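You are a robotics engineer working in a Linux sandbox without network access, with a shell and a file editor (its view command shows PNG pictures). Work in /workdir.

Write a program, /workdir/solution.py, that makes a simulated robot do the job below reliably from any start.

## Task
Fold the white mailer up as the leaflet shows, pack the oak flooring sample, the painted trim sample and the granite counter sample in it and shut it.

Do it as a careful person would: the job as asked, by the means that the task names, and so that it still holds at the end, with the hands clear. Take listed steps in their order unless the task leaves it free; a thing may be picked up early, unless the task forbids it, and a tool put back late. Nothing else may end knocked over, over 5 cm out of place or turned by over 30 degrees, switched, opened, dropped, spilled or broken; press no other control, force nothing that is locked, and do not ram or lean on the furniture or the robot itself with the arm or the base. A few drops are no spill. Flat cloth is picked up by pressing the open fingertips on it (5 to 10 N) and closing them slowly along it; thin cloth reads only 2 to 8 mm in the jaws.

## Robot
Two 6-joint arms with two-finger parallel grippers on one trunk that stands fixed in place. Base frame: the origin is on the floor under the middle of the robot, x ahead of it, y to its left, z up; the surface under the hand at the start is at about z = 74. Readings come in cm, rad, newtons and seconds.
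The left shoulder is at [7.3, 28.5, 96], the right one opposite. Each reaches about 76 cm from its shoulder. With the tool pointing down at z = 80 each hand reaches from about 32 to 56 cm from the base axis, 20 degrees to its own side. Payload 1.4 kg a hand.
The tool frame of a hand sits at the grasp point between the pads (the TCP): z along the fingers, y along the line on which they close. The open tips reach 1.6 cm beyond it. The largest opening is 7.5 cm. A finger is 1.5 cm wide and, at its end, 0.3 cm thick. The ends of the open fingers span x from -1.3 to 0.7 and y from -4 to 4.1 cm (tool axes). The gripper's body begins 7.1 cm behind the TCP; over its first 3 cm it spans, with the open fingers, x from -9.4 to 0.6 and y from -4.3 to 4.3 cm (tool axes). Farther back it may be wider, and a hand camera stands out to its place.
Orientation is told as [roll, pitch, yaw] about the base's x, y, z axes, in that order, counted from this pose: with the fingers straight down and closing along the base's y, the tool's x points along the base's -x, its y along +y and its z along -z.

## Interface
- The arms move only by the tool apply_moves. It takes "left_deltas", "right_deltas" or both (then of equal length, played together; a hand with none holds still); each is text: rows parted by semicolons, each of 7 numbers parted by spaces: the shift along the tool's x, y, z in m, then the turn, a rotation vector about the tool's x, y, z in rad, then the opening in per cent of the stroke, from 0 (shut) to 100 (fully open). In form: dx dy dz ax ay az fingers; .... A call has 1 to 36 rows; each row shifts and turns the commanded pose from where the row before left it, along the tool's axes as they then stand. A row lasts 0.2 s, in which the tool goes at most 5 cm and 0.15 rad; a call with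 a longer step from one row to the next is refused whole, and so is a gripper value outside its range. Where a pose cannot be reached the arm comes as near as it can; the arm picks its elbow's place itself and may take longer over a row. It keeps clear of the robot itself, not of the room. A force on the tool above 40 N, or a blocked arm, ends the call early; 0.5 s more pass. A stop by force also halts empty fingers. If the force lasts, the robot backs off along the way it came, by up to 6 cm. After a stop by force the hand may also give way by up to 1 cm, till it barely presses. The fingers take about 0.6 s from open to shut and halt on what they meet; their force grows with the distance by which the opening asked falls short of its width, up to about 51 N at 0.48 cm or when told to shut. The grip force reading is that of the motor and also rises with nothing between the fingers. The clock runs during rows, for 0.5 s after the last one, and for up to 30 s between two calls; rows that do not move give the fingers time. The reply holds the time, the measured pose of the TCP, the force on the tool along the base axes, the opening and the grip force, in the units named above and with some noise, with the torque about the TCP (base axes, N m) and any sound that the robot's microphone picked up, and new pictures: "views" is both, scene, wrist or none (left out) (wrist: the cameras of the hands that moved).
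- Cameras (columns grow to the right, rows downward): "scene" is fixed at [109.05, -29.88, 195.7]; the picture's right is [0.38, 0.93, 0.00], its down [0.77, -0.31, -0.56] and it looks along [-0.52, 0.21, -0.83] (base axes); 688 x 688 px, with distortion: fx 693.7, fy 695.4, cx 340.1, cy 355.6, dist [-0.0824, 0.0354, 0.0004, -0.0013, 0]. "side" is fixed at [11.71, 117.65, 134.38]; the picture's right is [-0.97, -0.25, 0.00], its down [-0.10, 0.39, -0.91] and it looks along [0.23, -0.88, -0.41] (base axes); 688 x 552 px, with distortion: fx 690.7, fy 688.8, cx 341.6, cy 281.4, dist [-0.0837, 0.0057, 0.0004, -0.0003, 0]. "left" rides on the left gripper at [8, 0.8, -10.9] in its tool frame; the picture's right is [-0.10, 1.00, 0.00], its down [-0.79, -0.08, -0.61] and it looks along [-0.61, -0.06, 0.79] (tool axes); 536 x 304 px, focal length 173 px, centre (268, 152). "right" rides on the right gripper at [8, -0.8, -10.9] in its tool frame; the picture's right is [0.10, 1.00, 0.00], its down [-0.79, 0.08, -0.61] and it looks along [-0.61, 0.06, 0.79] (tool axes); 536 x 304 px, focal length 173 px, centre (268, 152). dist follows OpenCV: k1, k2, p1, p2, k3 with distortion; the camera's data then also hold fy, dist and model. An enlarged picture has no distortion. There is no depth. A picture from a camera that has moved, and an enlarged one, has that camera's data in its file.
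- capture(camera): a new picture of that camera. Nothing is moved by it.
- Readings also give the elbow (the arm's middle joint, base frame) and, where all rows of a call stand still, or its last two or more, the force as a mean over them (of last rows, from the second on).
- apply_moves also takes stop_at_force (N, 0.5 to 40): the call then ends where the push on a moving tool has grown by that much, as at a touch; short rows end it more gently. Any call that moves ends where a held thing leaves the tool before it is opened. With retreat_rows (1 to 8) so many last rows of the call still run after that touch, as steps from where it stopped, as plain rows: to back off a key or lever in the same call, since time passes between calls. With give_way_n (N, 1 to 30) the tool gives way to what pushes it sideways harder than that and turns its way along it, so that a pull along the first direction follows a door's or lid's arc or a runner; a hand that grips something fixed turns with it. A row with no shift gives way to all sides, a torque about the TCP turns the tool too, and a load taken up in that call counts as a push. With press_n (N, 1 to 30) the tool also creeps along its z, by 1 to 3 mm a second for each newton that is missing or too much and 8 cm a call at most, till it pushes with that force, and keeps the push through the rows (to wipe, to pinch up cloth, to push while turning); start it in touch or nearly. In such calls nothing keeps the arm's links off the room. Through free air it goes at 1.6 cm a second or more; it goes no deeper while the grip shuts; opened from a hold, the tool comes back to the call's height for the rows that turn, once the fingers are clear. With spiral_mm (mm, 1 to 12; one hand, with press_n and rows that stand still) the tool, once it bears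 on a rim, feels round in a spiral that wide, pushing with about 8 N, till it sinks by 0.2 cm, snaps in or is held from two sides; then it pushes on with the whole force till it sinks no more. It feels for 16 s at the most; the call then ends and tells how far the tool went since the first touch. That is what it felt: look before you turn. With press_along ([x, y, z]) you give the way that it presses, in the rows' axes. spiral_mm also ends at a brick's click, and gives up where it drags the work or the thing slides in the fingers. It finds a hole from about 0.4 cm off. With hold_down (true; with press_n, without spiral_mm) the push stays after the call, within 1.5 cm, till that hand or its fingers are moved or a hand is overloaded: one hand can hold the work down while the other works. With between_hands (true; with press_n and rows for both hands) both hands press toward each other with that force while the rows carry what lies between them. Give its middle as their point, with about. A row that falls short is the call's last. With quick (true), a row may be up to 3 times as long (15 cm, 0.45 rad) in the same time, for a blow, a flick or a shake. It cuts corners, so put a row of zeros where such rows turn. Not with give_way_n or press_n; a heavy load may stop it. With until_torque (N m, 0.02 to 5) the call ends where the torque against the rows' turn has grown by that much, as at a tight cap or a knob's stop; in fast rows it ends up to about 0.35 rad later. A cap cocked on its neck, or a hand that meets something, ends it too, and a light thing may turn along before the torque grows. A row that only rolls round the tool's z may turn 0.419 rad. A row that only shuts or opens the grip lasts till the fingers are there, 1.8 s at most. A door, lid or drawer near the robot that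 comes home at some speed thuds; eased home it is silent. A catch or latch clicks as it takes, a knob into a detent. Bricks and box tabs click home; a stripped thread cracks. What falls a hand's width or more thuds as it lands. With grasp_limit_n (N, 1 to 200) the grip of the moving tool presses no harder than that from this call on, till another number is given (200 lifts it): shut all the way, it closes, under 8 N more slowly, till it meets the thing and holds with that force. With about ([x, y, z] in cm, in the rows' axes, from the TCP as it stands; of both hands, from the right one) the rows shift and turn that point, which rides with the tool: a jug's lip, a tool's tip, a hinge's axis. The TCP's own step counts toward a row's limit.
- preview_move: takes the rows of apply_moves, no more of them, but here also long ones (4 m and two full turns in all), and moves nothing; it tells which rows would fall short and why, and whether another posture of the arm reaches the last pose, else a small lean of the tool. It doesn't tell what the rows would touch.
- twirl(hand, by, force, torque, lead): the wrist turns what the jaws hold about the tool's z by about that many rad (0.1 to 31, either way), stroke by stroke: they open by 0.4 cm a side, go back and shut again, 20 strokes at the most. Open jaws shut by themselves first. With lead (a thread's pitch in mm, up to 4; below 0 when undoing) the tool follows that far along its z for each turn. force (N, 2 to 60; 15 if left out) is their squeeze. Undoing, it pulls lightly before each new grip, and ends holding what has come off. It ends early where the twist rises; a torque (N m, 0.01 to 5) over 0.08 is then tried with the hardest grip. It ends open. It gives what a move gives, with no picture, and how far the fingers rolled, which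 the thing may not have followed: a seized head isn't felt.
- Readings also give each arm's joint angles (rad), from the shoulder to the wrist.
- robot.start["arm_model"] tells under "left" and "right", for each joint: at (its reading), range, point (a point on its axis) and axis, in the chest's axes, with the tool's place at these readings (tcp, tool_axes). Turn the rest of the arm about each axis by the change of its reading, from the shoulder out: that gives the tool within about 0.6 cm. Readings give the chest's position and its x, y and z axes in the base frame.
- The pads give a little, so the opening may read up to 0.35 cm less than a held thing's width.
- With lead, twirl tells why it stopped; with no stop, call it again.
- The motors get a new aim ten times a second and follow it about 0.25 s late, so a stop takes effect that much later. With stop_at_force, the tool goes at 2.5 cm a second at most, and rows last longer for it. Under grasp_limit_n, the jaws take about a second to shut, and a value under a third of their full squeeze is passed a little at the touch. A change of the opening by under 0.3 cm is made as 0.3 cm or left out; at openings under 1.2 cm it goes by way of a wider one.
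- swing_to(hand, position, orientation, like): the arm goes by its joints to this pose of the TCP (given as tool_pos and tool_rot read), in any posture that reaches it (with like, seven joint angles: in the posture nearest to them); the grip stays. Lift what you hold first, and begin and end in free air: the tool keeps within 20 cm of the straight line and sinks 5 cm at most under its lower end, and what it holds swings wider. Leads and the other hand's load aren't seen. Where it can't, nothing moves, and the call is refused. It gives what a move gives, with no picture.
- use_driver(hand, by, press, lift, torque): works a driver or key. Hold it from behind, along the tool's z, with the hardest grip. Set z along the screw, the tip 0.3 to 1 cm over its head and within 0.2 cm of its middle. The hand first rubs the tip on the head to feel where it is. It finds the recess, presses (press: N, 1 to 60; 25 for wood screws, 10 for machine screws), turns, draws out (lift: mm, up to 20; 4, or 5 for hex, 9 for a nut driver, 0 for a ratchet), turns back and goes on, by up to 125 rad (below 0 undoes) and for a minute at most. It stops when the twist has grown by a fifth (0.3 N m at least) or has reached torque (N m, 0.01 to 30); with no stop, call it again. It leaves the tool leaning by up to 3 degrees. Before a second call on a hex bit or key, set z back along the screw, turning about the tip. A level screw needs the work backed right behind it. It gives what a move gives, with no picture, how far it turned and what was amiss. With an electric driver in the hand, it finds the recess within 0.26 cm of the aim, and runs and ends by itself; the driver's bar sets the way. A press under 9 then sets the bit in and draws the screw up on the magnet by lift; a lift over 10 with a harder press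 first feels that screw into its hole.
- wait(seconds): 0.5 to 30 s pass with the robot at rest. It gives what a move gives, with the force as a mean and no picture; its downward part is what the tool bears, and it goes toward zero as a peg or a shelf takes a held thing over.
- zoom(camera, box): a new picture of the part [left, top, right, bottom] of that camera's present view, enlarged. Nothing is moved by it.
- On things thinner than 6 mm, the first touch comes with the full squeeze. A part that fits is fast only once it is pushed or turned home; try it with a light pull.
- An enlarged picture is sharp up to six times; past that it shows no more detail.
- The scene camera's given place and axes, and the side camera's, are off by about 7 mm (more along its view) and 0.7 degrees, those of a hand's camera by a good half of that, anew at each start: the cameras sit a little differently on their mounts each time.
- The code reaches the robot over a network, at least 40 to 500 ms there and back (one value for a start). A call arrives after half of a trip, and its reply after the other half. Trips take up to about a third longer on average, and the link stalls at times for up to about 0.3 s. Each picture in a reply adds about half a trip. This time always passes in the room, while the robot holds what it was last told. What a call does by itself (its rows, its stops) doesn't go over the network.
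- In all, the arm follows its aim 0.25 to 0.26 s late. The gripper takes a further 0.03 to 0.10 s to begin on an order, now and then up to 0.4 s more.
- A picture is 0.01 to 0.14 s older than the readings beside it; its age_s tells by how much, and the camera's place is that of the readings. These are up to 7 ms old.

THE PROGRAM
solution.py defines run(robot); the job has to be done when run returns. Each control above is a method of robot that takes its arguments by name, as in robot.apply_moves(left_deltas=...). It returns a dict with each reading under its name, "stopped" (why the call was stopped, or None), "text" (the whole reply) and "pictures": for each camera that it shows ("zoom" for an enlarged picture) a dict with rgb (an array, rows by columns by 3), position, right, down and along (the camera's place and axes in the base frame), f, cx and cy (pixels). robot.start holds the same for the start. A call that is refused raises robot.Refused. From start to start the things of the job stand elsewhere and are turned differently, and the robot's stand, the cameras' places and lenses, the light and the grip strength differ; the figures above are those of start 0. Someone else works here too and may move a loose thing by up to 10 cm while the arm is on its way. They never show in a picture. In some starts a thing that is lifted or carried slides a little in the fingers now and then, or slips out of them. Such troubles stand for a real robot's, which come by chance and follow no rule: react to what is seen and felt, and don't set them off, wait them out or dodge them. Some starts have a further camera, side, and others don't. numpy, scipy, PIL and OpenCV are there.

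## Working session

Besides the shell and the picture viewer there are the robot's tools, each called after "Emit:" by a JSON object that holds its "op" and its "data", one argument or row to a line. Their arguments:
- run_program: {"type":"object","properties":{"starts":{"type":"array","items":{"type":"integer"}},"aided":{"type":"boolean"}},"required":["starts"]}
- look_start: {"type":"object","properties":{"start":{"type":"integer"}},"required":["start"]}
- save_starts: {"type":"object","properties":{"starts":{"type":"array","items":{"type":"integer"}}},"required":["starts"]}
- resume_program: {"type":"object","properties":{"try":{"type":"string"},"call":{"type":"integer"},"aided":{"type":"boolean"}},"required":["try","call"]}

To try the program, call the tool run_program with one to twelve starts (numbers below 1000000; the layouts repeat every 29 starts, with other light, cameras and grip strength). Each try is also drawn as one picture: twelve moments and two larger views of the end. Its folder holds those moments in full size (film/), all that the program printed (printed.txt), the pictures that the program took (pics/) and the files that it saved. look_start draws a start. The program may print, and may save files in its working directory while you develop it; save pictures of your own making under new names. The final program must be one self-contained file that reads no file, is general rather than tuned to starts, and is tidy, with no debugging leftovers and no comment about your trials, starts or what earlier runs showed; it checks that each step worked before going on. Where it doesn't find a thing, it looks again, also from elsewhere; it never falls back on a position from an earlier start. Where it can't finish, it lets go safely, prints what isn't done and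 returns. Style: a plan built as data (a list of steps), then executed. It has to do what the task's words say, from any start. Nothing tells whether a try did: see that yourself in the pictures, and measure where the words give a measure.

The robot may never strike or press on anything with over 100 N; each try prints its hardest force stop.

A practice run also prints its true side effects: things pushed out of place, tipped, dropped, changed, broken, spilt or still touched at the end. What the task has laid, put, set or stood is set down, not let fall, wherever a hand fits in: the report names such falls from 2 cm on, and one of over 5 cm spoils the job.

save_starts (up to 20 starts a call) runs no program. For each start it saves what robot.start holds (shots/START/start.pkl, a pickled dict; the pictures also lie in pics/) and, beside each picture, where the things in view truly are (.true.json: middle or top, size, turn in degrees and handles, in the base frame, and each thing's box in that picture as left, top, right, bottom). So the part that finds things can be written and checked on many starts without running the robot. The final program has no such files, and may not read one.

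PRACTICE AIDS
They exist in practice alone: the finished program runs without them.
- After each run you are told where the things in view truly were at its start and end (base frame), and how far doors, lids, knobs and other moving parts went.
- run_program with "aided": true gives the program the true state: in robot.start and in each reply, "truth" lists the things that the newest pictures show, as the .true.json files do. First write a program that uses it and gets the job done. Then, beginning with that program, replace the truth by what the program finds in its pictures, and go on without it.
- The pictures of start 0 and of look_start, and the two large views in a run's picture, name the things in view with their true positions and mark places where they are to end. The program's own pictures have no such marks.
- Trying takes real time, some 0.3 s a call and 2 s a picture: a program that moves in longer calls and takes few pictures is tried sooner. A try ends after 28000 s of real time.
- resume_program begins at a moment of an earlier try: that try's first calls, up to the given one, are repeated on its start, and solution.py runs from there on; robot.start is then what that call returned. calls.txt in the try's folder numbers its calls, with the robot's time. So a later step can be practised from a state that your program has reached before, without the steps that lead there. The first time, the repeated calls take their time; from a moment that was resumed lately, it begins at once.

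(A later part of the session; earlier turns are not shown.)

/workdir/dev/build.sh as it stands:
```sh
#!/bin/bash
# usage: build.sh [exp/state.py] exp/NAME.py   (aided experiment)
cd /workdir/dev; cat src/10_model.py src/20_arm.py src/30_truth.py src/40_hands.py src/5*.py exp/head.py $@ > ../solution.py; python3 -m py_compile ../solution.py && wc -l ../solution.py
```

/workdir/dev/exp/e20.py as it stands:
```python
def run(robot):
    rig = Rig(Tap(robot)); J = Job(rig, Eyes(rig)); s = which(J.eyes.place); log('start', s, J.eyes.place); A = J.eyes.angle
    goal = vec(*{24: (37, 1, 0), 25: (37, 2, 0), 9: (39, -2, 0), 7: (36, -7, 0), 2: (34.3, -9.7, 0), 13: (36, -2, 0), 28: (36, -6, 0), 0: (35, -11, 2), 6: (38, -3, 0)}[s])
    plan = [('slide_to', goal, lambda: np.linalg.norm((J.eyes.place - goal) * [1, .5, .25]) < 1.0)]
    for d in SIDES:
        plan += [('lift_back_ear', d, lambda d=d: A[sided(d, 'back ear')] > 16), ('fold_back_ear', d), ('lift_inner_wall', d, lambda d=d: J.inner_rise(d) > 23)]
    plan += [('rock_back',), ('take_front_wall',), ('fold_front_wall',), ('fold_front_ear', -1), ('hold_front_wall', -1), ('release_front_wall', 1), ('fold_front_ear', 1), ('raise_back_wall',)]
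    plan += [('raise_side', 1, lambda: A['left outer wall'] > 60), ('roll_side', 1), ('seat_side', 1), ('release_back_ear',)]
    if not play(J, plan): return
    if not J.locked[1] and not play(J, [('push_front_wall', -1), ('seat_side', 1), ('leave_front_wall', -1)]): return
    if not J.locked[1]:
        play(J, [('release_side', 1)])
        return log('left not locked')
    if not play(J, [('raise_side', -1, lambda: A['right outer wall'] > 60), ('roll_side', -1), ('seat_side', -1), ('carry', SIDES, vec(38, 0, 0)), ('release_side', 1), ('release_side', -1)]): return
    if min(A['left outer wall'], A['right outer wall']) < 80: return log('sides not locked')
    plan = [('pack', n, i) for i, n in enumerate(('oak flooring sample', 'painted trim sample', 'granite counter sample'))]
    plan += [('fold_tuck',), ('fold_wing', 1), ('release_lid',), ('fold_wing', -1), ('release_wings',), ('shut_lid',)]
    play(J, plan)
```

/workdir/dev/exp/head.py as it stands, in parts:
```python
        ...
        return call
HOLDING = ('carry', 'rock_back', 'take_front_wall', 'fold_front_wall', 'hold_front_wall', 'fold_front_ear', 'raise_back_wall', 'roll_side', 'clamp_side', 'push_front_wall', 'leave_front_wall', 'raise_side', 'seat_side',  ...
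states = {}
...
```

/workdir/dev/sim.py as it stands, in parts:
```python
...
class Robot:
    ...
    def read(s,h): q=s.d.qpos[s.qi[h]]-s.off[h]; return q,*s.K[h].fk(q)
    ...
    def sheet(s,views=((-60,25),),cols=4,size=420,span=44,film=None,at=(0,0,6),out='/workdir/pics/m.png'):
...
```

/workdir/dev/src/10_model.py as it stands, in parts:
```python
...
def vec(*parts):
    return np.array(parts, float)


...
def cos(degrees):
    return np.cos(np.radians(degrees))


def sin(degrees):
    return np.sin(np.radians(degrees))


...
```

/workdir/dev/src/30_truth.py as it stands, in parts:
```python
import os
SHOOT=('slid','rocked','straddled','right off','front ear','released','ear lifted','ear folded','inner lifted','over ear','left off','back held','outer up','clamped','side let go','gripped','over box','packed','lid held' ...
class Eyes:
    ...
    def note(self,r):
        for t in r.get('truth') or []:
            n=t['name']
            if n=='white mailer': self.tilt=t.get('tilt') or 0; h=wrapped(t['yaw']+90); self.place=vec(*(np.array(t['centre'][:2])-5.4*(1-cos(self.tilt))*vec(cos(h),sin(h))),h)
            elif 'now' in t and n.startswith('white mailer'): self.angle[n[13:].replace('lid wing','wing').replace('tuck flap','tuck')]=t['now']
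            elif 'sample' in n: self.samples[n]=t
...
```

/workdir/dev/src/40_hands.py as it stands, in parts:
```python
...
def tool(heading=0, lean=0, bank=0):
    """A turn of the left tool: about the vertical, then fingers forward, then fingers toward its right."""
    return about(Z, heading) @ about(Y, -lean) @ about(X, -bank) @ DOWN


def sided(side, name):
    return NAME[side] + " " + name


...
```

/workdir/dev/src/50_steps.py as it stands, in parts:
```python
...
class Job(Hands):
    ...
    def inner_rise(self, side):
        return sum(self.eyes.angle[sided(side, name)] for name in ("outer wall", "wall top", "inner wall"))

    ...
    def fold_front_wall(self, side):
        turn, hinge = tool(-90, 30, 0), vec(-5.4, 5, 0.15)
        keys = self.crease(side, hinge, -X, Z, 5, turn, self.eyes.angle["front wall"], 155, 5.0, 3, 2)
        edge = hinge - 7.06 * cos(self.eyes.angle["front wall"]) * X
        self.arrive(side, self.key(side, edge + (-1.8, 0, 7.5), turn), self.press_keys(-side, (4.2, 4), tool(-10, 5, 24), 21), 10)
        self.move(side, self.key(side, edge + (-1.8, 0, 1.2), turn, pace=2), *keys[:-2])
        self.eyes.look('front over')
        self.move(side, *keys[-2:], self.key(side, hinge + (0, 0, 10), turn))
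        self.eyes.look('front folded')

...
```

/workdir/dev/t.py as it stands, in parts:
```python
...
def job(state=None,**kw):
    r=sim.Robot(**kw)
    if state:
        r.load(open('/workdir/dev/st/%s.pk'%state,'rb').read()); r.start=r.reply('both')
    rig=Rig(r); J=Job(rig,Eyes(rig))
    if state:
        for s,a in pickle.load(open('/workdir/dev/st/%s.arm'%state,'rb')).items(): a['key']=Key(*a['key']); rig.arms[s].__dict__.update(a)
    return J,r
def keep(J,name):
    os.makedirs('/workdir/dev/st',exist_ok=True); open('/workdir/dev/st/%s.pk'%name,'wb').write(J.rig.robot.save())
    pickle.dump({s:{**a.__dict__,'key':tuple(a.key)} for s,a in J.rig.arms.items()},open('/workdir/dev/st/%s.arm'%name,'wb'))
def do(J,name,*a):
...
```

```bash
cd /workdir/dev; cat sim.py
```

```text
"""My own rough stand-in for the robot and the blank, for planning motions."""
import sys,os; sys.path.insert(0,os.path.dirname(__file__))
import numpy as np, mujoco, cv2, pickle
from scipy.spatial.transform import Rotation as Rot
from scipy.spatial import ConvexHull
from blank import PANELS,CARD
from kin import Kin
R0=np.diag([-1.,1,-1]); rv=lambda v:Rot.from_rotvec(v).as_matrix(); logr=lambda R:Rot.from_matrix(R).as_rotvec()
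KP=np.array([70,69,63,15.7,12.8,11.2]); KD=np.array([5,5,5,1.2,1.1,.9]); FR=np.array([.3,.7,.65,.14,.12,.07])
HANDS=('left','right'); SIDE={'left':1,'right':-1}
S=lambda v:' '.join('%.6f'%(x/100) for x in np.ravel(v))
def boxv(x0,x1,y0,y1,z0,z1): return np.array([(x,y,z) for x in(x0,x1) for y in(y0,y1) for z in(z0,z1)],float)
def cyl(a,b,r,n=10):
    a,b=np.array(a,float),np.array(b,float); d=(b-a)/np.linalg.norm(b-a); u=np.cross(d,[.3,.5,.81]); u/=np.linalg.norm(u); v=np.cross(d,u)
    return np.array([p+r*(u*np.cos(t)+v*np.sin(t)) for p in(a,b) for t in np.arange(n)*2*np.pi/n])
SAMPLES={'oak flooring sample':((10,5.4,1.6),.06,(120,62,38)),'painted trim sample':((9,5.4,1.6),.045,(110,140,105)),'granite counter sample':((7.6,5,1.6),.164,(110,100,95))}
GRIPS=('bearL','bearR','innerR')
class World:
    def __init__(s,box,samples,edge=26.,mu_card=.4,mu_pad=1.,mu_fin=1.,mu_table=.35):
        s.meshes={}; s.col={}; 
        def G(name,v,col,attr=''):
            s.meshes[name]=np.array(v,float); s.col[name]=col; return '<geom name="%s" type="mesh" mesh="%s" %s/>'%(name,name,attr)
        def arm(h):
            k=h[0]; bit,oth=(2,4) if k=='l' else (4,2); A='contype="%d" conaffinity="1" friction="%.2f .003 .0001" priority="2" mass="%%g"'%(bit,mu_fin); D=(45,45,48)
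            J=lambda i,ax:'<joint name="%s%d" axis="%s" armature="%g" damping="%g" frictionloss="%g" solreffriction="0.005 1" solimpfriction="0.99 0.999 0.001"/>'%(k,i,ax,.03 if i<3 else .004,KD[i],FR[i])
            fing=''
            for sg,f in((1,'p'),(-1,'n')):
                M=lambda v:np.array(v,float)*[1,sg,1]; th=lambda z:.3+(1.6-z)*.29
                sec=lambda z,x0,y0=.06:[(x0,y0,z),(.55,y0,z),(x0,th(z)*.6,z),(.55,th(z),z)]
                fing+='<body name="%s%s" gravcomp="1"><joint name="%s%s" type="slide" axis="0 %d 0" range="0 .0375" armature="1.5" damping="120" solreflimit=".004 1"/>'%(k,f,k,f,sg)
                fing+=G(k+f+'pad',M([(x,y,z) for y in(0,.1) for x,z in((-.6,1.6),(.55,1.6),(.55,-3),(-2.4,-3),(-2.4,-.3))]),D,(A%.005).replace('%.2f .003'%mu_fin,'%.2f .003'%mu_pad)+' condim="4"')
                fing+=G(k+f+'blade',M(sec(1.6,-.6)+sec(-2.4,-4.8)+sec(-4.4,-6.8)),D,A%.03)
                fing+=G(k+f+'web',M([(x,y,z) for y in(.06,1.3) for x,z in((-4.8,-2.4),(-9.4,-4.4),(-4.8,-4.4))]),D,A%.01)
                fing+=G(k+f+'base',M(boxv(-9.4,.6,.06,2.1,-5.6,-4.4)),D,A%.03)+'</body>'
            hand=G(k+'rail',boxv(-9.4,.6,-4.3,4.3,-7.8,-5.65),D,A%.2)+G(k+'barrel',cyl((-4.43,0,-7.8),(-4.43,0,-13.5),2.9),D,A%.25)+G(k+'motor',boxv(-9.4,-7.3,-1.4,1.4,-11,-7.8),D,A%.03)
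            hand+=G(k+'mast',boxv(-1.6,8.4,-.45+.4*SIDE[h],.45+.4*SIDE[h],-12.6,-11.7),D,A%.01)+G(k+'cam',boxv(-1,1,-1,1,-1,1)@rv([0,.66,0])+[8.65,.85*SIDE[h],-11.75],D,A%.02)
            e=Kin.L2*np.array([-np.sin(Kin.BEND),0,np.cos(Kin.BEND)])
            return ('<body name="%sb0" pos="%s" gravcomp="1">'%(k,S([6,30*SIDE[h],96]))+J(0,'0 0 1')+G(k+'sh',cyl((2,-3,0),(2,3,0),3.4),D,A%.5)+
              '<body pos="%s" gravcomp="1">'%S([2,0,0])+J(1,'0 1 0')+G(k+'up',cyl((0,0,0),(0,0,Kin.L1),3),(200,200,205),A%1)+
              '<body pos="%s" gravcomp="1">'%S([0,0,Kin.L1])+J(2,'0 1 0')+G(k+'fore',cyl((-6,0,2),e,2.7),(200,200,205),A%.8)+G(k+'elb',cyl((0,-3.5,0),(0,3.5,0),3.4),D,A%.2)+
              '<body pos="%s" gravcomp="1">'%S(e)+J(3,'0 1 0')+G(k+'w1',cyl((0,-3.3,0),(0,3.3,0),3),D,A%.3)+G(k+'w2',cyl((2.9,0,Kin.L3),(7,0,Kin.L3),3),D,A%.1)+G(k+'w3',boxv(2,5,-2,2,0,Kin.L3),D,A%.1)+
              '<body pos="%s" gravcomp="1">'%S([0,0,Kin.L3])+J(4,'1 0 0')+G(k+'w4',cyl((0,0,-2.5),(0,0,3.1),2.9),D,A%.3)+
              '<body name="%stool" pos="%s" gravcomp="1">'%(k,S(Kin.TOOL))+J(5,'0 0 1').replace('<joint','<joint pos="%s"'%S(-Kin.TOOL))+hand+fing+'</body>'*6)
        s.len={}
        def panel(n,o0):
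            par,o,ax,poly=PANELS[n]; o=np.array([*o,0.]); p=np.array(poly,float)
            x='<body name="%s" pos="%s">'%(n,S(o-o0))
            if par is None: x='<body name="floor" pos="%s" euler="0 0 %g"><joint type="free" name="floor" armature=".002"/>'%(S([box[0],box[1],74+CARD/2]),np.radians(box[2]))
            else:
                a=np.array(ax,float); on=p[np.abs((p-o[:2])@[-a[1],a[0]])<1e-3]@a; s.len[n]=on.max()-on.min()
                x+='<joint name="%s" axis="%g %g 0" range="-2 %g" armature="%g" damping="%g" stiffness="1" solreflimit=".004 1" solimplimit=".99 .999 .001"/>'%(n,*ax,2.47 if n=='front' else 3.002,2e-5*s.len[n],6e-4*s.len[n])
            if 'ear' in n: p[:,0]=np.sign(p[:,0])*np.maximum(np.abs(p[:,0]),np.where(np.abs(p[:,1])>9.1,5.75,5.75)+.25)
            x+=G(n,[(a-o[0],b-o[1],z) for a,b in p for z in(-CARD/2,CARD/2)],(215,200,180),'density="160" contype="1" conaffinity="7" friction="%g .001 .0001"'%mu_card)
            return x+''.join(panel(c,o) for c in PANELS if PANELS[c][0]==n)+'</body>'
        body=arm('left')+arm('right')+panel('floor',np.zeros(3))
        for n,(x,y,yaw,*z) in samples.items():
            d,m,c=SAMPLES[n]; k=n.split()[0]; body+='<body name="%s" pos="%s" euler="0 0 %g"><freejoint name="%s"/>'%(k,S([x,y,74.8+sum(z)]),np.radians(yaw),k)+G(k,boxv(-1,1,-1,1,-1,1)*d/2,c,'mass="%g" contype="1" conaffinity="7" friction=".45 .002 .0001"'%m)+'</body>'
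        st='<geom name="table" type="box" pos="%s" size="%s" contype="1" conaffinity="7" priority="1" friction="%g .001 .0001"/>'%(S([edge+45,-5,72]),S([45,62,2]),mu_table); s.meshes['table']=boxv(-45,45,-62,62,-2,2); s.col['table']=(205,145,80)
        st+=G('beam',boxv(-5,13,-38,38,85,91.5),(30,30,33),'contype="1" conaffinity="1"')+G('leaflet',[(edge+47+dx+t,y,z) for dx,z in((0,74),(9,100)) for t in(0,.5) for y in(0,45)],(220,215,205),'contype="1" conaffinity="7"')
        ex=''.join('<exclude body1="%s" body2="%s"/>'%(a+k,b+k) for k in'LR' for a,b in(('outer','inner'),))+''.join('<exclude body1="floor" body2="inner%s"/>'%k for k in 'LR')
        xml='<mujoco><compiler angle="radian"/><option timestep=".002" integrator="implicitfast" cone="elliptic" impratio="20"><flag multiccd="enable"/></option><default><geom solref=".005 1" solimp=".99 .999 .0003"/></default><asset>'+''.join('<mesh name="%s" vertex="%s"/>'%(n,S(v)) for n,v in s.meshes.items() if n!='table')+'</asset><worldbody>'+st+body+'</worldbody><contact>'+ex+'</contact><equality>'+''.join('<joint joint1="%sp" joint2="%sn" solref=".004 1" solimp=".99 .999 .001"/>'%(k,k) for k in'lr')+''.join('<weld name="%s%s" body1="%stool" body2="%s" active="false" solref=".005 1" solimp=".9999 .9999 .001" torquescale=".3"/>'%(k,n,k,n) for k in 'lr' for n in GRIPS)+'</equality></mujoco>'
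        s.m=m=mujoco.MjModel.from_xml_string(xml); s.d=mujoco.MjData(m); s.faces={}
        for n,v in s.meshes.items():
            h=ConvexHull(v); F={}
            for e,t in zip(h.equations,h.simplices): F.setdefault(tuple(np.round(e,3)),set()).update(t)
            out=[]
            for e,idx in F.items():
                p=v[list(idx)]; c=p.mean(0); u=(p[0]-c); w=np.cross(e[:3],u); out.append((np.array(e[:3]),p[np.argsort(np.arctan2((p-c)@w,(p-c)@u))]))
            s.faces[n]=out
    def pose(s,n):
        g=s.m.geom(n)
        if n=='table': return s.d.geom_xpos[g.id]*100,np.eye(3)
        b=g.bodyid[0]; return s.d.xpos[b]*100,s.d.xmat[b].reshape(3,3)
    def draw(s,pos,C,f,W,H,cx=None,cy=None,lines=True):
        cx=W/2 if cx is None else cx; cy=H/2 if cy is None else cy
        im=np.zeros((H,W,3),'u1'); im[:]=(120,100,85); zb=np.zeros((H,W),'f4'); L=np.array([.35,.25,.9])
        for n,F in s.faces.items():
            p,R=s.pose(n); A=C.T@R; t=C.T@(p-pos)
            for nr,v in F:
                q=v@A.T+t; nc=A@nr; d=nc@q[0]
                if d>=-1e-4 or q[:,2].max()<1.5: continue
                if q[:,2].min()<1.5:
                    o=[]
                    for a,b in zip(q,np.roll(q,-1,0)):
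                        if a[2]>=1.5: o.append(a)
                        if (a[2]-1.5)*(b[2]-1.5)<0: o.append(a+(b-a)*(1.5-a[2])/(b[2]-a[2]))
                    q=np.array(o)
                u=q[:,:2]/q[:,2:]*f+[cx,cy]; x0,y0=np.maximum(np.floor(u.min(0)),0).astype(int); x1,y1=np.minimum(np.ceil(u.max(0))+1,[W,H]).astype(int)
                if x1<=x0 or y1<=y0: continue
                mk=np.zeros((y1-y0,x1-x0),'u1'); pts=np.round((u-[x0,y0])*16).astype('i4'); cv2.fillConvexPoly(mk,pts,1,8,4)
                if lines: cv2.polylines(mk,[pts],True,2,1,8,4)
                iz=(nc[0]*(np.arange(x0,x1)-cx)[None]/f+nc[1]*(np.arange(y0,y1)-cy)[:,None]/f+nc[2])/d; iz=np.minimum(iz,1/q[:,2].min())
                k=(mk>0)&(iz>zb[y0:y1,x0:x1]); zb[y0:y1,x0:x1][k]=iz[k]; c=np.array(s.col[n],float)
                if n in PANELS and abs(nr[2])<.5: c=np.array([95.,65,40])
                if lines and c[0]<50: c=c*2.2 if n[0]=='l' else c*[2.6,2,2]
                c=c*(.62+.38*((R@nr)@L))
                im[y0:y1,x0:x1][k]=c; im[y0:y1,x0:x1][k&(mk==2)]=c*.55
        return im
class Refused(Exception): pass
class Robot:
    Refused=Refused
    def __init__(s,box=(38,0,0),samples=None,edge=26.,seed=0,err=0.,crease=.75,pics=False,**kw):
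        if samples is None: samples={'oak flooring sample':(48,36,30),'painted trim sample':(52,-35,100),'granite counter sample':(38,-38,10)}
        s.w=World(box,samples,edge,**kw); s.m,s.d=m,d=s.w.m,s.w.d; i=m.joint('floor').dofadr[0]; m.dof_armature[i:i+3]=.15; m.dof_armature[i+3:i+6]=.001; mujoco.mj_setConst(m,d); s.rng=rng=np.random.default_rng(seed); s.K={h:Kin(SIDE[h]) for h in HANDS}; s.names=list(samples); s.pics=pics
        s.qi={h:np.array([m.joint(h[0]+str(i)).qposadr[0] for i in range(6)]) for h in HANDS}; s.vi={h:np.array([m.joint(h[0]+str(i)).dofadr[0] for i in range(6)]) for h in HANDS}
        s.fq={h:[m.joint(h[0]+f).qposadr[0] for f in'pn'] for h in HANDS}; s.fv={h:[m.joint(h[0]+f).dofadr[0] for f in'pn'] for h in HANDS}
        s.off={h:err*rng.normal(size=6)*np.radians([.3,.3,.4,.8,.6,.8]) for h in HANDS}; s.mount={h:(err*rng.normal(size=3)*.2,err*rng.normal(size=3)*.004) for h in HANDS}
        s.cmd={'left':(np.array([27,0.,95]),R0),'right':(np.array([27,-28.,99]),R0)}; s.aim={h:s.K[h].ik(*s.cmd[h])[0] for h in HANDS}; s.servo={h:s.aim[h].copy() for h in HANDS}
        s.g={h:7.5 for h in HANDS}; s.gs=dict(s.g); s.lim={h:35. for h in HANDS}
        for h in HANDS: d.qpos[s.qi[h]]=s.aim[h]+s.off[h]; d.qpos[s.fq[h]]=.0375
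        s.cn=list(s.w.len); s.cj=np.array([m.joint(n).id for n in s.cn]); s.cq=m.jnt_qposadr[s.cj]; s.cl=np.array([s.w.len[n] for n in s.cn]); n=len(s.cn)
        s.org=np.zeros(n); s.sg=np.ones(n); s.set=np.zeros(n); s.emax=np.zeros(n); s.Mc=crease; s.locked=set(); s.sounds=[]; s.film=[]; s.every=0; s.hits={}; s.near={}; s.calls=0
        s.own={h:[m.geom(g).id for g in s.w.meshes if g[0]==h[0] and m.geom(g).contype[0] in(2,4) and g[1:] not in('sh','up','elb','ppad','npad')] for h in HANDS}
        mujoco.mj_forward(m,d); s.tick(10); s.start=s.reply('both')
    STATE='cmd aim servo g gs lim org sg set emax locked'.split()
    def save(s): return pickle.dumps(({k:getattr(s,k) for k in s.STATE},s.d.qpos.copy(),s.d.time))
    def load(s,b):
        a,q,t=pickle.loads(b); s.__dict__.update(a); s.d.qpos[:]=q; s.d.time=t; mujoco.mj_forward(s.m,s.d); s.tick(2)
    def angles(s): return dict(zip(s.cn,np.degrees(s.d.qpos[s.cq])))
    def tick(s,n=1):
        m,d=s.m,s.d
        for _ in range(n):
            th=np.degrees(d.qpos[s.cq]); rest=s.org+s.sg*s.set; fl=s.sg*(th-rest)<-8; s.org[fl]=rest[fl]; s.sg[fl]*=-1; s.set[fl]=0
            e=s.sg*(th-s.org); s.set=np.where(e>8,np.maximum(s.set,np.minimum(.5*e-1,e-8)),s.set); s.set+=np.where((e>8)&(s.set<.6*e),(.6*e-s.set)*.02/4,0); s.emax=np.maximum(s.emax,np.abs(th))
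            k=s.Mc*s.cl/np.maximum(10,.5*s.emax)*57.3/100; rest=s.org+s.sg*s.set; A=dict(zip(s.cn,th))
            for c in'LR':
                if c not in s.locked and A['outer'+c]>82 and A['top'+c]+A['inner'+c]+A['outer'+c]>265 and A['top'+c]>75: s.locked.add(c); s.sounds.append('a click')
                if c in s.locked:
                    for n in('outer','top','inner'): i=s.cn.index(n+c); k[i]=4; rest[i]=90
            m.jnt_stiffness[s.cj]=k; m.qpos_spring[s.cq]=np.radians(rest)
            for h in HANDS: s.servo[h]+=(s.aim[h]-s.servo[h])*.14; s.gs[h]+=np.clip(s.g[h]-s.gs[h],-.25,.25)
            for h in HANDS:
                w=d.qpos[s.fq[h]].sum()*100
                for n in GRIPS:
                    e=m.equality(h[0]+n).id
                    if s.gs[h]>.4: d.eq_active[e]=0
                    elif not d.eq_active[e] and .2<w<.4 and s.gs[h]<.01 and s.lim[h]>20:
                        T=s.touching()
                        if T.get((h[0]+'ppad',n),0)>10 and T.get((h[0]+'npad',n),0)>10:
                            a,b=m.body(h[0]+'tool').id,m.body(n).id; Ra,Rb=d.xmat[a].reshape(3,3),d.xmat[b].reshape(3,3)
                            m.eq_data[e,:3]=Rb.T@(d.xpos[a]-d.xpos[b]); m.eq_data[e,3:6]=0; m.eq_data[e,6:10]=np.roll(Rot.from_matrix(Ra.T@Rb).as_quat(),1); d.eq_active[e]=1
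            welded={h:any(d.eq_active[m.equality(h[0]+n).id] for n in GRIPS) for h in HANDS}
            for _ in range(5):
                for h in HANDS:
                    d.qfrc_applied[s.vi[h]]=KP*(s.servo[h]+s.off[h]-d.qpos[s.qi[h]]); w=d.qpos[s.fq[h]].sum()*100
                    d.qfrc_applied[s.fv[h]]=np.clip(106*(s.gs[h]-w-(.5 if s.gs[h]<.01 else 0)),-(3 if welded[h] else s.lim[h]),51)
                mujoco.mj_step(m,d,2)
            if s.every and int(d.time/s.every)!=int((d.time-.02)/s.every): s.snap()
    def snap(s,tag=''): s.film.append((s.d.time,tag,s.d.qpos.copy()))
    def touching(s):
        out={}; f=np.zeros(6)
        for i,c in enumerate(s.d.contact):
            a,b=(s.m.geom(g).name for g in c.geom); ra,rb=(s.m.geom_contype[g]>1 for g in c.geom)
            if ra or rb or 'leaflet' in(a,b) or 'beam' in(a,b):
                mujoco.mj_contactForce(s.m,s.d,i,f); k=(a,b) if ra else (b,a); out[k]=out.get(k,0)+f[0]
        return out
    def gap(s,moving=HANDS):
        '''smallest gaps: hand-hand, hand-elbow, hand-beam; a moving arm at its commanded pose, the other as it stands'''
        best={'hh':(6,'',''),'el':(16,'',''),'beam':(6,'','')}; B=s.m.geom('beam').id; X=s.d.geom_xpos; rb=s.m.geom_rbound; q0=s.d.qpos.copy()
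        for h in (*moving,None):
            s.d.qpos[:]=q0
            if h: s.d.qpos[s.qi[h]]=s.aim[h]
            mujoco.mj_kinematics(s.m,s.d)
            P=[('hh',a,b) for a in s.own['left'] for b in s.own['right']]+[('beam',a,B) for k in HANDS for a in s.own[k]]+[('el',a,s.m.geom(o+n).id) for k,o in zip(HANDS,'rl') for a in s.own[k] for n in('up','elb') if s.m.geom(a).name[1:]!='fore']
            for lo,k,a,b in sorted((((X[a][0]-rb[a])*100-13 if b==B else (np.linalg.norm(X[a]-X[b])-rb[a]-rb[b])*100),k,a,b) for k,a,b in P):
                if lo<best[k][0]:
                    x=s.dist(s.m.geom(a).name,s.m.geom(b).name)
                    if x<best[k][0]: best[k]=(float(round(x,1)),s.m.geom(a).name,s.m.geom(b).name)
        return best
    def dist(s,a,b):
        from scipy.optimize import nnls
        A,B=(s.w.meshes[n]@s.w.pose(n)[1].T+s.w.pose(n)[0] for n in(a,b)); c=A.mean(0); M=np.vstack([np.hstack([(A-c).T,(c-B).T]),1e3*np.r_[np.ones(len(A)),np.zeros(len(B))],1e3*np.r_[np.zeros(len(A)),np.ones(len(B))]])
        return nnls(M,np.array([0,0,0,1e3,1e3]))[1]
    def read(s,h): q=s.d.qpos[s.qi[h]]-s.off[h]; return q,*s.K[h].fk(q)
    def force(s,h):
        q,p,R=s.read(h); J=s.K[h].jac(q,p); J[:3]/=100; t=KP*(s.servo[h]-q)-KD*s.d.qvel[s.vi[h]]; return -np.linalg.solve(J@J.T+1e-4*np.eye(6),J@t)
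    def truth(s):
        p,R=s.w.pose('floor'); T=[{'name':'white mailer','centre':list(p),'yaw':np.degrees(np.arctan2(R[1,0],R[0,0]))-90,'tilt':np.degrees(np.arccos(min(1,R[2,2])))}]
        N={'fear':'front ear','bear':'back ear','outer':'outer wall','top':'wall top','inner':'inner wall','wing':'lid wing','front':'front wall','back':'back wall','lid':'lid','tuck':'tuck flap'}
        for n,a in s.angles().items(): T.append({'name':'white mailer '+(N[n] if n in N else {'L':'left ','R':'right '}[n[-1]]+N[n[:-1]]),'now':a})
        for n in s.names: p,R=s.w.pose(n.split()[0]); T.append({'name':n,'centre':list(p),'yaw':np.degrees(np.arctan2(R[1,0],R[0,0])),'size':SAMPLES[n][0]})
        return T
    def camera(s,name):
        if name in HANDS:
            k=SIDE[name]; c=np.array([8,.8*k,-10.9]); C=np.array([[-.1*k,1,0],[-.79,-.08*k,-.61],[-.61,-.06*k,.79]]).T; C=Rot.from_matrix(C).as_matrix()
            _,p,R=s.read(name); pt,Rt=s.w.pose(name[0]+'rail'); dp,dr=s.mount[name]; nom=(p+R@c,R@C); tr=(pt+Rt@(c+dp),Rt@rv(dr)@C); f,W,H=173,536,304
        else:
            pos=np.array([20,95,140.]); al=np.array([40,0,74])-pos; al/=np.linalg.norm(al); r=np.cross(al,[0,0,1]); r/=np.linalg.norm(r); nom=tr=(pos,np.c_[r,np.cross(al,r),al]); f,W,H=690,688,552
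        return nom,tr,f,W,H
    def picture(s,name,box=None):
        nom,tr,f,W,H=s.camera(name); cx,cy=W/2,H/2
        if box is not None: k=min(W/(box[2]-box[0]),H/(box[3]-box[1])); f*=k; cx=(cx-box[0])*k; cy=(cy-box[1])*k; W,H=int((box[2]-box[0])*k),int((box[3]-box[1])*k)
        rgb=cv2.resize(s.w.draw(*tr,2*f,2*W,2*H,2*cx+.5,2*cy+.5,False),(W,H),interpolation=cv2.INTER_AREA) if s.pics else np.zeros((H,W,3),'u1')
        return dict(rgb=rgb,position=nom[0],right=nom[1][:,0],down=nom[1][:,1],along=nom[1][:,2],f=f,cx=cx,cy=cy)
    def reply(s,views=None,stopped=None,**ex):
        s.calls+=1; r={'t':round(s.d.time,1),'stopped':stopped,'text':' '.join(s.sounds)+''.join('\n%s: %s short by 0.3 cm'%x for x in ex.items()),'pictures':{},'truth':s.truth(),**ex}; s.sounds=[]
        for h in HANDS:
            q,p,R=s.read(h); F=s.force(h); k=-SIDE[h]; w=s.d.qpos[s.fq[h]].sum()*100
            r.update({h+'_tool_pos':list(np.round(p,2)),h+'_tool_rot':list(Rot.from_matrix(R@R0).as_euler('xyz')),h+'_force':[round(float(x),1) for x in F[:3]],h+'_wrist_torque':list(F[3:]),h+'_gripper_width':round(float(w),2),h+'_gripper_force':float(abs(s.d.qfrc_applied[s.fv[h][0]])),h+'_joint angles':[k*q[0],q[1],0,q[2],q[3],k*q[4]+np.pi/2,k*q[5]]})
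        for c in{'both':('scene','side','left','right'),'scene':('scene','side'),'wrist':HANDS}.get(views,()): r['pictures'][c]=s.picture(c)
        return r
    def apply_moves(s,left_deltas=None,right_deltas=None,views=None,stop_at_force=None,grasp_limit_n=None,quick=False):
        rows={h:np.array([r.split() for r in t.split(';')],float) for h,t in(('left',left_deltas),('right',right_deltas)) if t}; n=len(next(iter(rows.values()))); k=3 if quick else 1
        for h,r in rows.items():
            if len(r)!=n or n>36 or np.linalg.norm(r[:,:3],axis=1).max()>.0501*k or np.linalg.norm(r[:,3:6],axis=1).max()>.1501*k or r[:,6].min()<0 or r[:,6].max()>100: raise Refused('bad rows')
            if grasp_limit_n: s.lim[h]=min(35,grasp_limit_n)
        s.tick(12); ex={}; stopped=None; F0={h:s.force(h)[:3] for h in rows}
        for i in range(n):
            a={h:s.cmd[h] for h in rows}; N=10
            if stop_at_force: N=max(10,int(max(np.linalg.norm(r[i,:3]) for r in rows.values())*100/2.5/.02))
            for j in range(1,N+1):
                for h,r in rows.items():
                    p,R=a[h]; p=p+R@r[i,:3]*100*j/N; R=R@rv(r[i,3:6]*j/N); q,mg=s.K[h].ik(p,R); s.cmd[h]=(p,R); s.g[h]=r[i,6]*.075
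                    if mg<0: ex[h+' hand out of reach, approached as far as the arm can']='row %d q %s margin %.2f'%(i+1,np.round(q,2),mg); q=np.clip(q,s.K[h].lo,s.K[h].hi)
                    s.aim[h]=q
                s.tick()
                if j%5==0:
                    for h in rows:
                        F=s.force(h)[:3]; u=a[h][1]@rows[h][i,:3]; u=u/(np.linalg.norm(u)+1e-9)
                        if np.linalg.norm(F)>46 or (stop_at_force and -(F-F0[h])@u>stop_at_force): stopped='force %s %.0f'%(h,np.linalg.norm(F))
                    if stopped: break
            for k,v in s.touching().items(): s.hits[k]=max(s.hits.get(k,0),v)
            for k,g in (s.gap(tuple(rows)) if os.environ.get('GAP','1')=='1' else {}).items():
                if g[1] and g[0]<s.near.get(k,(99,))[0]: s.near[k]=(*g,round(s.d.time,1))
            if ex: break
            if stopped:
                for h in rows: s.cmd[h]=s.read(h)[1:]; s.aim[h]=s.read(h)[0]
                break
            if all(np.abs(r[i,:6]).max()<1e-7 for r in rows.values()):
                for _ in range(40):
                    if all(abs(s.g[h]-s.gs[h])<.01 for h in rows): break
                    s.tick()
        for h in rows:
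            if any(k.startswith(h) for k in ex): s.cmd[h]=s.K[h].fk(s.aim[h])
        s.tick(25); return s.reply(views,stopped,**ex)
    def wait(s,seconds): s.tick(int(seconds/.02)); return s.reply()
    def capture(s,camera): s.tick(10); r={k:v for k,v in s.reply().items() if not k.startswith(HANDS)}; r['pictures'][camera]=s.picture(camera); return r
    def zoom(s,camera,box): s.tick(10); r={k:v for k,v in s.reply().items() if not k.startswith(HANDS)}; r['pictures']['zoom']=s.picture(camera,box); return r
    def sheet(s,views=((-60,25),),cols=4,size=420,span=44,film=None,at=(0,0,6),out='/workdir/pics/m.png'):
        q0=s.d.qpos.copy(); ims=[]
        for t,tag,q in film or s.film:
            s.d.qpos[:]=q; mujoco.mj_kinematics(s.m,s.d); p,R=s.w.pose('floor'); c=p+R@np.array(at,float)
            for az,el in views:
                az,el=np.radians([az,el]); al=-np.array([-np.cos(az)*np.cos(el),-np.sin(az)*np.cos(el),np.sin(el)]); r=np.cross(al,[0,0,1]); r/=np.linalg.norm(r)
                keep=s.w.faces; s.w.faces={k:v for k,v in keep.items() if k not in('beam','leaflet') and k[1:] not in('sh','up','elb','fore')}
                im=s.w.draw(c-150*al,np.c_[r,np.cross(al,r),al],size*150/span,size,int(size*.8))[...,::-1].copy(); s.w.faces=keep
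                cv2.putText(im,'%.1f %s'%(t,tag),(3,14),0,.5,(0,255,255),1); ims.append(im)
        while len(ims)%cols: ims.append(ims[0]*0)
        cv2.imwrite(out,np.vstack([np.hstack(ims[i:i+cols]) for i in range(0,len(ims),cols)])); s.d.qpos[:]=q0; mujoco.mj_forward(s.m,s.d)
if __name__=='__main__':
    import time; r=Robot(pics=True); t=time.time(); r.wait(5); print('5s in',time.time()-t,r.d.ncon,r.reply()['left_tool_pos']); r.snap(); r.sheet(views=((-60,25),(0,40)),cols=2,size=700,span=90)
    t=time.time(); r.capture('left'); print(time.time()-t)
```

```bash
cd /workdir/dev; cat > c.py <<'E'
from t import *
box=(34.3,-9.7,0)
J,r=job(box=box,edge=16,samples={'oak flooring sample':(48,36,30),'painted trim sample':(56,-40,100),'granite counter sample':(58,-30,10)})
for st in [('lift_back_ear',1),('fold_back_ear',1),('lift_inner_wall',1),('lift_back_ear',-1),('fold_back_ear',-1),('lift_inner_wall',-1)]: do(J,*st)
keep(J,'ears34')
r.film=[]; r.every=.6
do(J,'take_inner_wall',-1)
r.sheet(cols=6,size=300,film=r.film[::1+len(r.film)//24])
E
time python3 c.py
```

```text
      pre [-0.12 -0.03  0.08] F [-5. 10.  4.]
-1 ear lifted   t12 [34.3 -9.7 -0. ] tilt 0 lbe=40
== lift_back_ear (1,) 11s  | rblade>floor 24 lblade>table 5 lpad>bearL 7 lblade>bearL 4
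-1 ear folded   t20 [34.3 -9.7 -0. ] tilt 0 lbe=85
== fold_back_ear (1,) 8s  | rblade>floor 24 lblade>bearL 2
      pre [ 0.02 -0.02  0.09] F [-4.  8.  5.]
-1 inner lifted t28 [34.3 -9.8  0.1] tilt 0 lwt=11 liw=29
== lift_inner_wall (1,) 8s  | rblade>floor 24 lblade>table 7 lpad>innerL 7 lblade>innerL 3
      pre [-0.   -0.03  0.08] F [0. 7. 5.]
-1 ear lifted   t40 [34.3 -9.7  0.2] tilt 0 rbe=40
== lift_back_ear (-1,) 12s hh:4.4/lrail/rrail@30.0 | rblade>floor 21 lblade>floor 23 rblade>table 7 rpad>bearR 7 rblade>bearR 3
-1 ear folded   t48 [34.3 -9.7  0.2] tilt 0 rbe=89
== fold_back_ear (-1,) 8s  | lblade>floor 23 rblade>bearR 2
      pre [ 0.02 -0.02  0.07] F [4. 7. 4.]
-1 inner lifted t56 [34.2 -9.7 -0.2] tilt 0 rwt=11 riw=28
== lift_inner_wall (-1,) 8s  | lblade>floor 25 rblade>table 6 rpad>innerR 8 rblade>innerR 2
-1 flap gripped t62 [34.2 -9.7 -0.2] tilt 0 rwt=20 riw=60
== take_inner_wall (-1,) 6s  | lblade>floor 23 rpad>innerR 4
real	0m11.829s
user	0m11.748s
sys	0m0.088s
```

```bash
cd /workdir/dev; cat > c.py <<'E'
from t import *
box=(34.3,-9.7,0)
J,r=job(box=box,edge=16,samples={'oak flooring sample':(48,36,30),'painted trim sample':(56,-40,100),'granite counter sample':(58,-30,10)})
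for st in [('lift_back_ear',1),('fold_back_ear',1),('lift_inner_wall',1),('lift_back_ear',-1),('fold_back_ear',-1),('lift_inner_wall',-1)]: do(J,*st)
r.film=[]; r.every=1.5
for st in [('take_inner_wall',-1),('crease_front_wall',-1),('fold_front_wall',1),('hold_front_wall',1),('fold_front_ear',-1),('hold_front_wall',-1),('release_front_wall',1),('fold_front_ear',1)]: do(J,*st)
r.sheet(cols=6,size=300,film=r.film[::1+len(r.film)//30])
E
time python3 c.py | tail -22
```

```text
== fold_back_ear (-1,) 8s  | lblade>floor 23 rblade>bearR 2
      pre [ 0.02 -0.02  0.07] F [4. 7. 4.]
-1 inner lifted t56 [34.2 -9.7 -0.2] tilt 0 rwt=11 riw=28
== lift_inner_wall (-1,) 8s  | lblade>floor 25 rblade>table 6 rpad>innerR 8 rblade>innerR 2
-1 flap gripped t62 [34.2 -9.7 -0.2] tilt 0 rwt=20 riw=60
== take_inner_wall (-1,) 6s  | lblade>floor 23 rpad>innerR 4
-1 tipped       t71 [37.7 -9.3 -4.1] tilt 72 fw=64 rfe=3 row=-11 riw=82
-1 front creased t77 [35.  -8.3 -1.3] tilt 2 fw=33 rfe=1 row=-7 rwt=12 riw=48
== crease_front_wall (-1,) 14s beam:4.7/rw1/beam@69.1 | lblade>floor 20 rpad>innerR 7
-1 front over   t92 [35.  -8.2 -1.6] tilt 0 fw=142 row=0
-1 front folded t95 [35.  -8.2 -1.6] tilt 0 fw=82
== fold_front_wall (1,) 18s beam:3.1/lw2/beam@82.4 hh:4.5/lpbase/rrail@85.8 | rblade>floor 25 lblade>front 11
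-1 wall held    t99 [35.  -8.2 -1.6] tilt 0 fw=90
== hold_front_wall (1,) 4s  | rblade>floor 25 lpad>front 35
-1 front ear    t110 [35.  -8.2 -1.9] tilt 0 rfe=90
== fold_front_ear (-1,) 12s  | lpad>front 38 rblade>floor 21 rblade>fearR 5
-1 wall held    t115 [35.  -8.2 -2. ] tilt 0 
== hold_front_wall (-1,) 4s  | lpad>front 35 rpad>front 35
-1 released     t117 [35.  -8.2 -2.1] tilt 0 
== release_front_wall (1,) 3s  | lpad>front 35 rpad>front 36
-1 front ear    t126 [35.1 -8.3 -2.5] tilt 0 lfe=90
== fold_front_ear (1,) 8s  | rpad>front 39 lblade>fearL 6
real	0m23.208s
user	0m23.261s
sys	0m0.063s
```

View /workdir/pics/m.png

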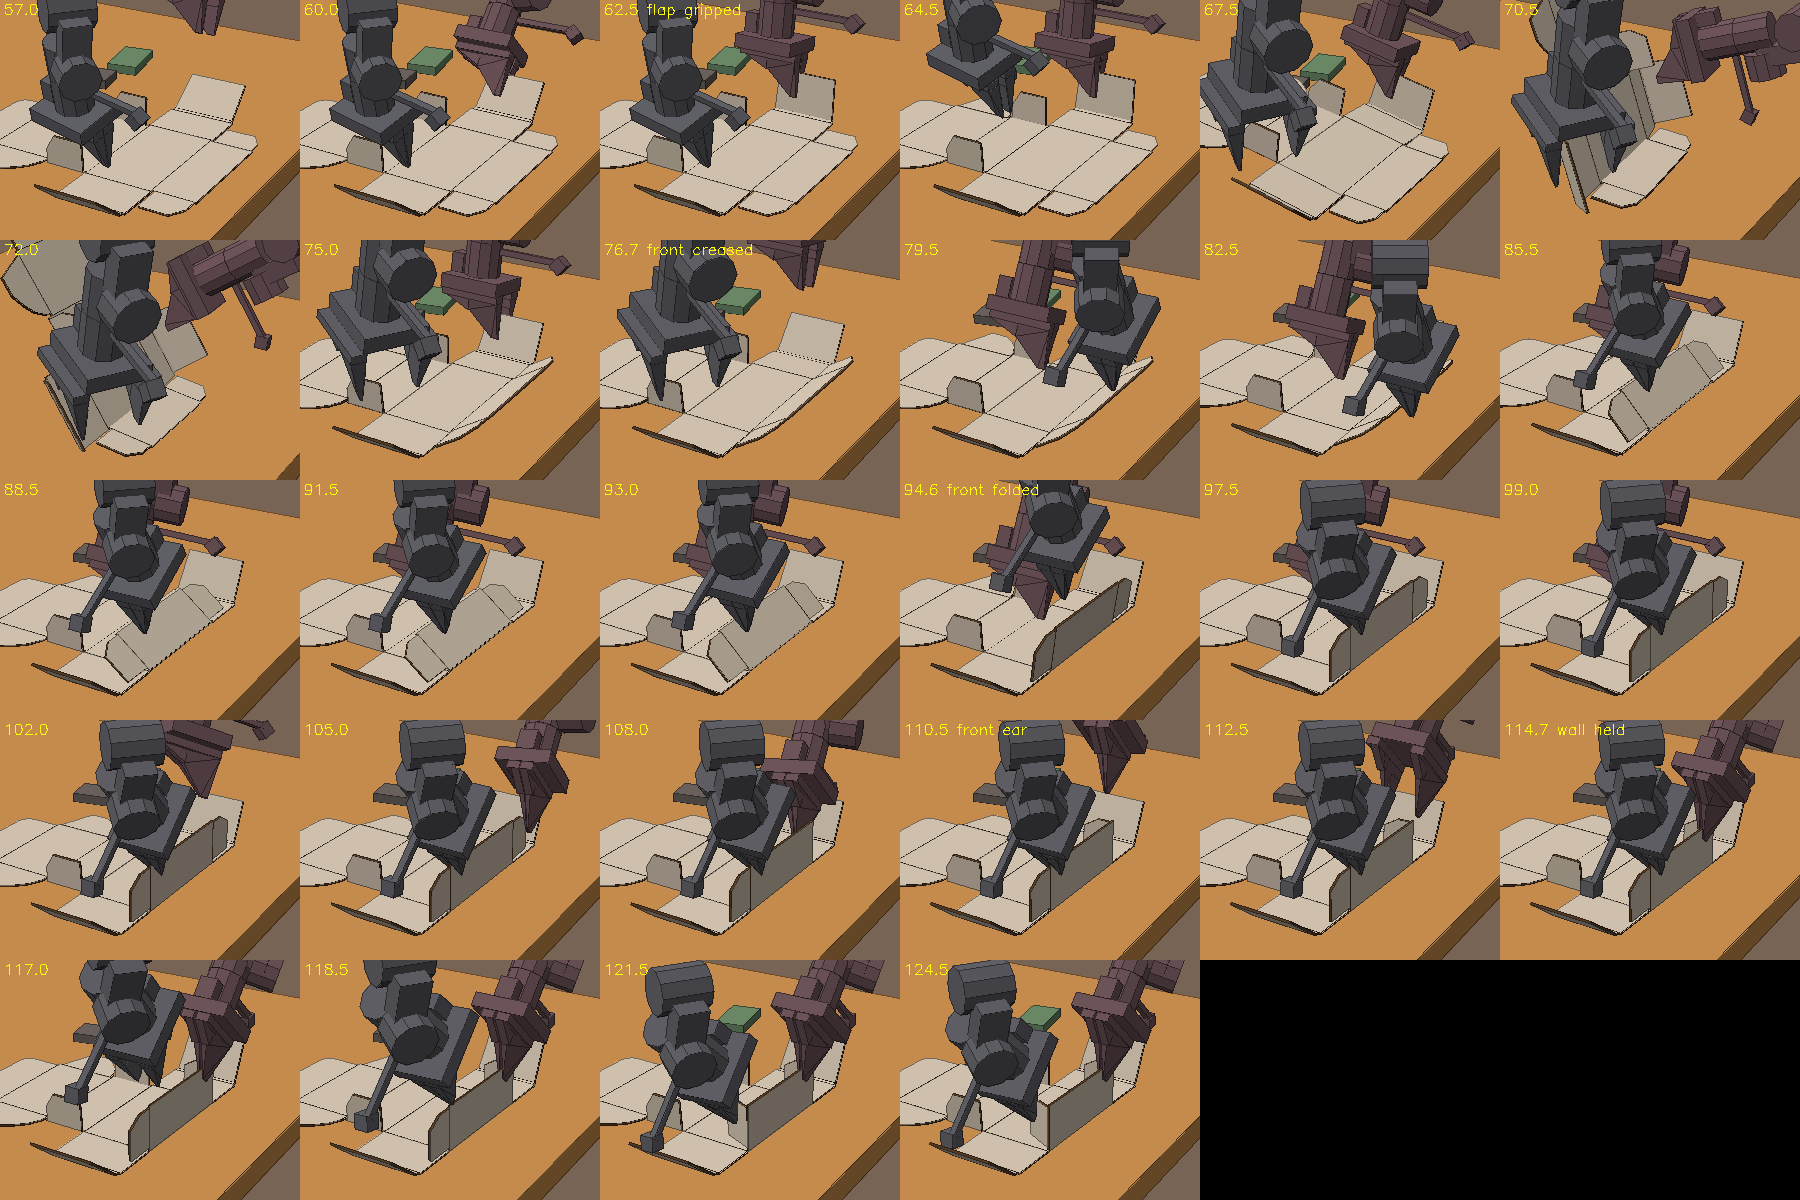

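```bash
cd /workdir/dev; python3 - <<'E'
import re
p='src/50_steps.py'; t=open(p).read()
t=t.replace('turn, hinge = tool(-90, 30, 0), vec(-5.4, 5, 0.15)','turn, hinge = tool(-90, np.interp(self.eyes.place[0], (34, 37), (23, 30)), 0), vec(-5.4, 5, 0.15)')
open(p,'w').write(t)
p='src/30_truth.py'; t=open(p).read()
t=t.replace("SHOOT=('slid',","SHOOT=('flap gripped','front creased','front folded','wall held','slid',")
t=t.replace("self.place=vec(*(np.array(t['centre'][:2])-5.4*(1-cos(self.tilt))*vec(cos(h),sin(h))),h)","self.place=vec(*(np.array(t['centre'][:2])-(5.4 if self.angle['back wall']>5 else -5.4)*(1-cos(self.tilt))*vec(cos(h),sin(h))),h)")
open(p,'w').write(t)
p='exp/head.py'; t=open(p).read()
t=t.replace("HOLDING = ('carry',","HOLDING = ('crease_front_wall', 'carry',")
open(p,'w').write(t)
t=open('exp/e20.py').read()
t=t.replace("plan += [('lift_back_ear', d, lambda d=d: A[sided(d, 'back ear')] > 16), ('fold_back_ear', d), ('lift_inner_wall', d, lambda d=d: J.inner_rise(d) > 23)]",
"plan += [('lift_back_ear', d, lambda d=d: A[sided(d, 'back ear')] > 26), ('fold_back_ear', d, lambda d=d: A[sided(d, 'back ear')] > 70), ('lift_inner_wall', d, lambda d=d: J.inner_rise(d) > 25)]")
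t=t.replace("plan += [('rock_back',), ('take_front_wall',), ('fold_front_wall',), ('fold_front_ear', -1),","plan += [('take_inner_wall', -1), ('crease_front_wall', -1), ('fold_front_wall', 1, lambda: A['front wall'] > 72), ('hold_front_wall', 1), ('fold_front_ear', -1),")
open('exp/e22.py','w').write(t)
E
./build.sh exp/e22.py; QUIET=pushed N=150 python3 pre.py 39.4 3.9 -5 26 | tail -90
```

```text
818 ../solution.py
start 25 [39.4  3.9 -5. ]
== slide_to [array([37.,  2.,  0.])] call 0
0 slid         t8 [37.1  2.  -1.2] tilt 0  
== lift_back_ear [1] call 5
1 ear lifted   t20 [37.1  2.  -1.2] tilt 0 lbe=41 
== fold_back_ear [1] call 12
2 ear folded   t29 [37.1  2.  -1.2] tilt 0 lbe=88 
== lift_inner_wall [1] call 17
3 inner lifted t37 [37.   1.9 -0.6] tilt 0 lwt=11 liw=27 
== lift_back_ear [-1] call 23
4 ear lifted   t49 [37.   1.9 -0.6] tilt 0 rbe=40 
== fold_back_ear [-1] call 30
5 ear folded   t58 [37.   1.9 -0.6] tilt 0 rbe=87 
== lift_inner_wall [-1] call 35
6 inner lifted t66 [36.9  2.  -1.1] tilt 0 rwt=11 riw=28 
== take_inner_wall [-1] call 41
7 flap gripped t73 [36.9  2.  -1.1] tilt 0 rwt=22 riw=59 
== crease_front_wall [-1] call 46
8 tipped       t82 [45.6  2.1 -3.2] tilt 72 fw=65 rfe=2 row=-11 rwt=20 riw=79 
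9 front creased t87 [37.7  3.7 -2.2] tilt 2 fw=34 rfe=0 row=-6 rwt=12 riw=46 
== fold_front_wall [1] call 54
10 front over   t103 [37.8  3.7 -2.7] tilt 0 fw=142 row=0 
11 front folded t106 [37.8  3.7 -2.7] tilt 0 fw=82 
== hold_front_wall [1] call 63
12 wall held    t110 [37.8  3.7 -2.7] tilt 0 fw=90 
== fold_front_ear [-1] call 68
13 front ear    t122 [37.8  3.7 -2.7] tilt 0 rfe=89 
== hold_front_wall [-1] call 73
14 wall held    t127 [37.8  3.7 -2.8] tilt 0  
== release_front_wall [1] call 78
15 released     t130 [37.8  3.7 -2.8] tilt 0  
== fold_front_ear [1] call 82
16 front ear    t138 [37.8  3.7 -3.2] tilt 0 lfe=90 
== raise_back_wall [] call 87
17 over ear     t143 [37.8  3.7 -3.2] tilt 0  
18 back half    t148 [37.8  3.8 -3. ] tilt 0 bw=48 lbe=90 
19 released     t151 [37.7  3.8 -3.1] tilt 0 fw=82 
20 over ear     t155 [37.7  3.8 -3.1] tilt 0  
21 both         t158 [37.6  3.8 -3.2] tilt 0 rbe=90 
22 carried      t160 [37.8  3.3 -0.7] tilt 0 lbe=91 
23 left off     t165 [37.8  3.3 -0.7] tilt 0 lbe=88 
24 back held    t168 [37.8  3.3 -0.7] tilt 0 bw=90 
== raise_side [1] call 116
25 outer up     t176 [37.9  3.3 -1.2] tilt 0 lbe=90 low=89 lwt=19 liw=42 
== roll_side [1] call 121
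26 inner down   t179 [37.9  3.3 -1.3] tilt 0 lwt=69 liw=59 
27 clamped      t182 [37.9  3.3 -1.5] tilt 0 lwt=84 liw=90 
== seat_side [1] call 127
   call 130 a click
== release_back_ear [] call 132
30 ear let go   t189 [37.8  3.2 -2. ] tilt 0 fw=85 bw=84 lwt=90 rbe=87 
== raise_side [-1] call 134
31 outer up     t199 [37.8  3.2 -2.5] tilt 0 rwt=31 riw=89 
== raise_side [-1] call 139
32 outer up     t209 [37.7  3.2 -2.8] tilt 0 rwt=7 riw=28 
== raise_side [-1] call 144
33 outer up     t219 [37.7  3.2 -2.6] tilt 0 rwt=32 riw=99 
== raise_side [-1] call 149
34 outer up     t229 [38.   3.6 -1.2] tilt 0 rwt=10 
GAVE UP
{'hh': (4.5, 'lpbase', 'rrail', 97.2), 'beam': (4.1, 'rw1', 'beam', 80.3)}
```

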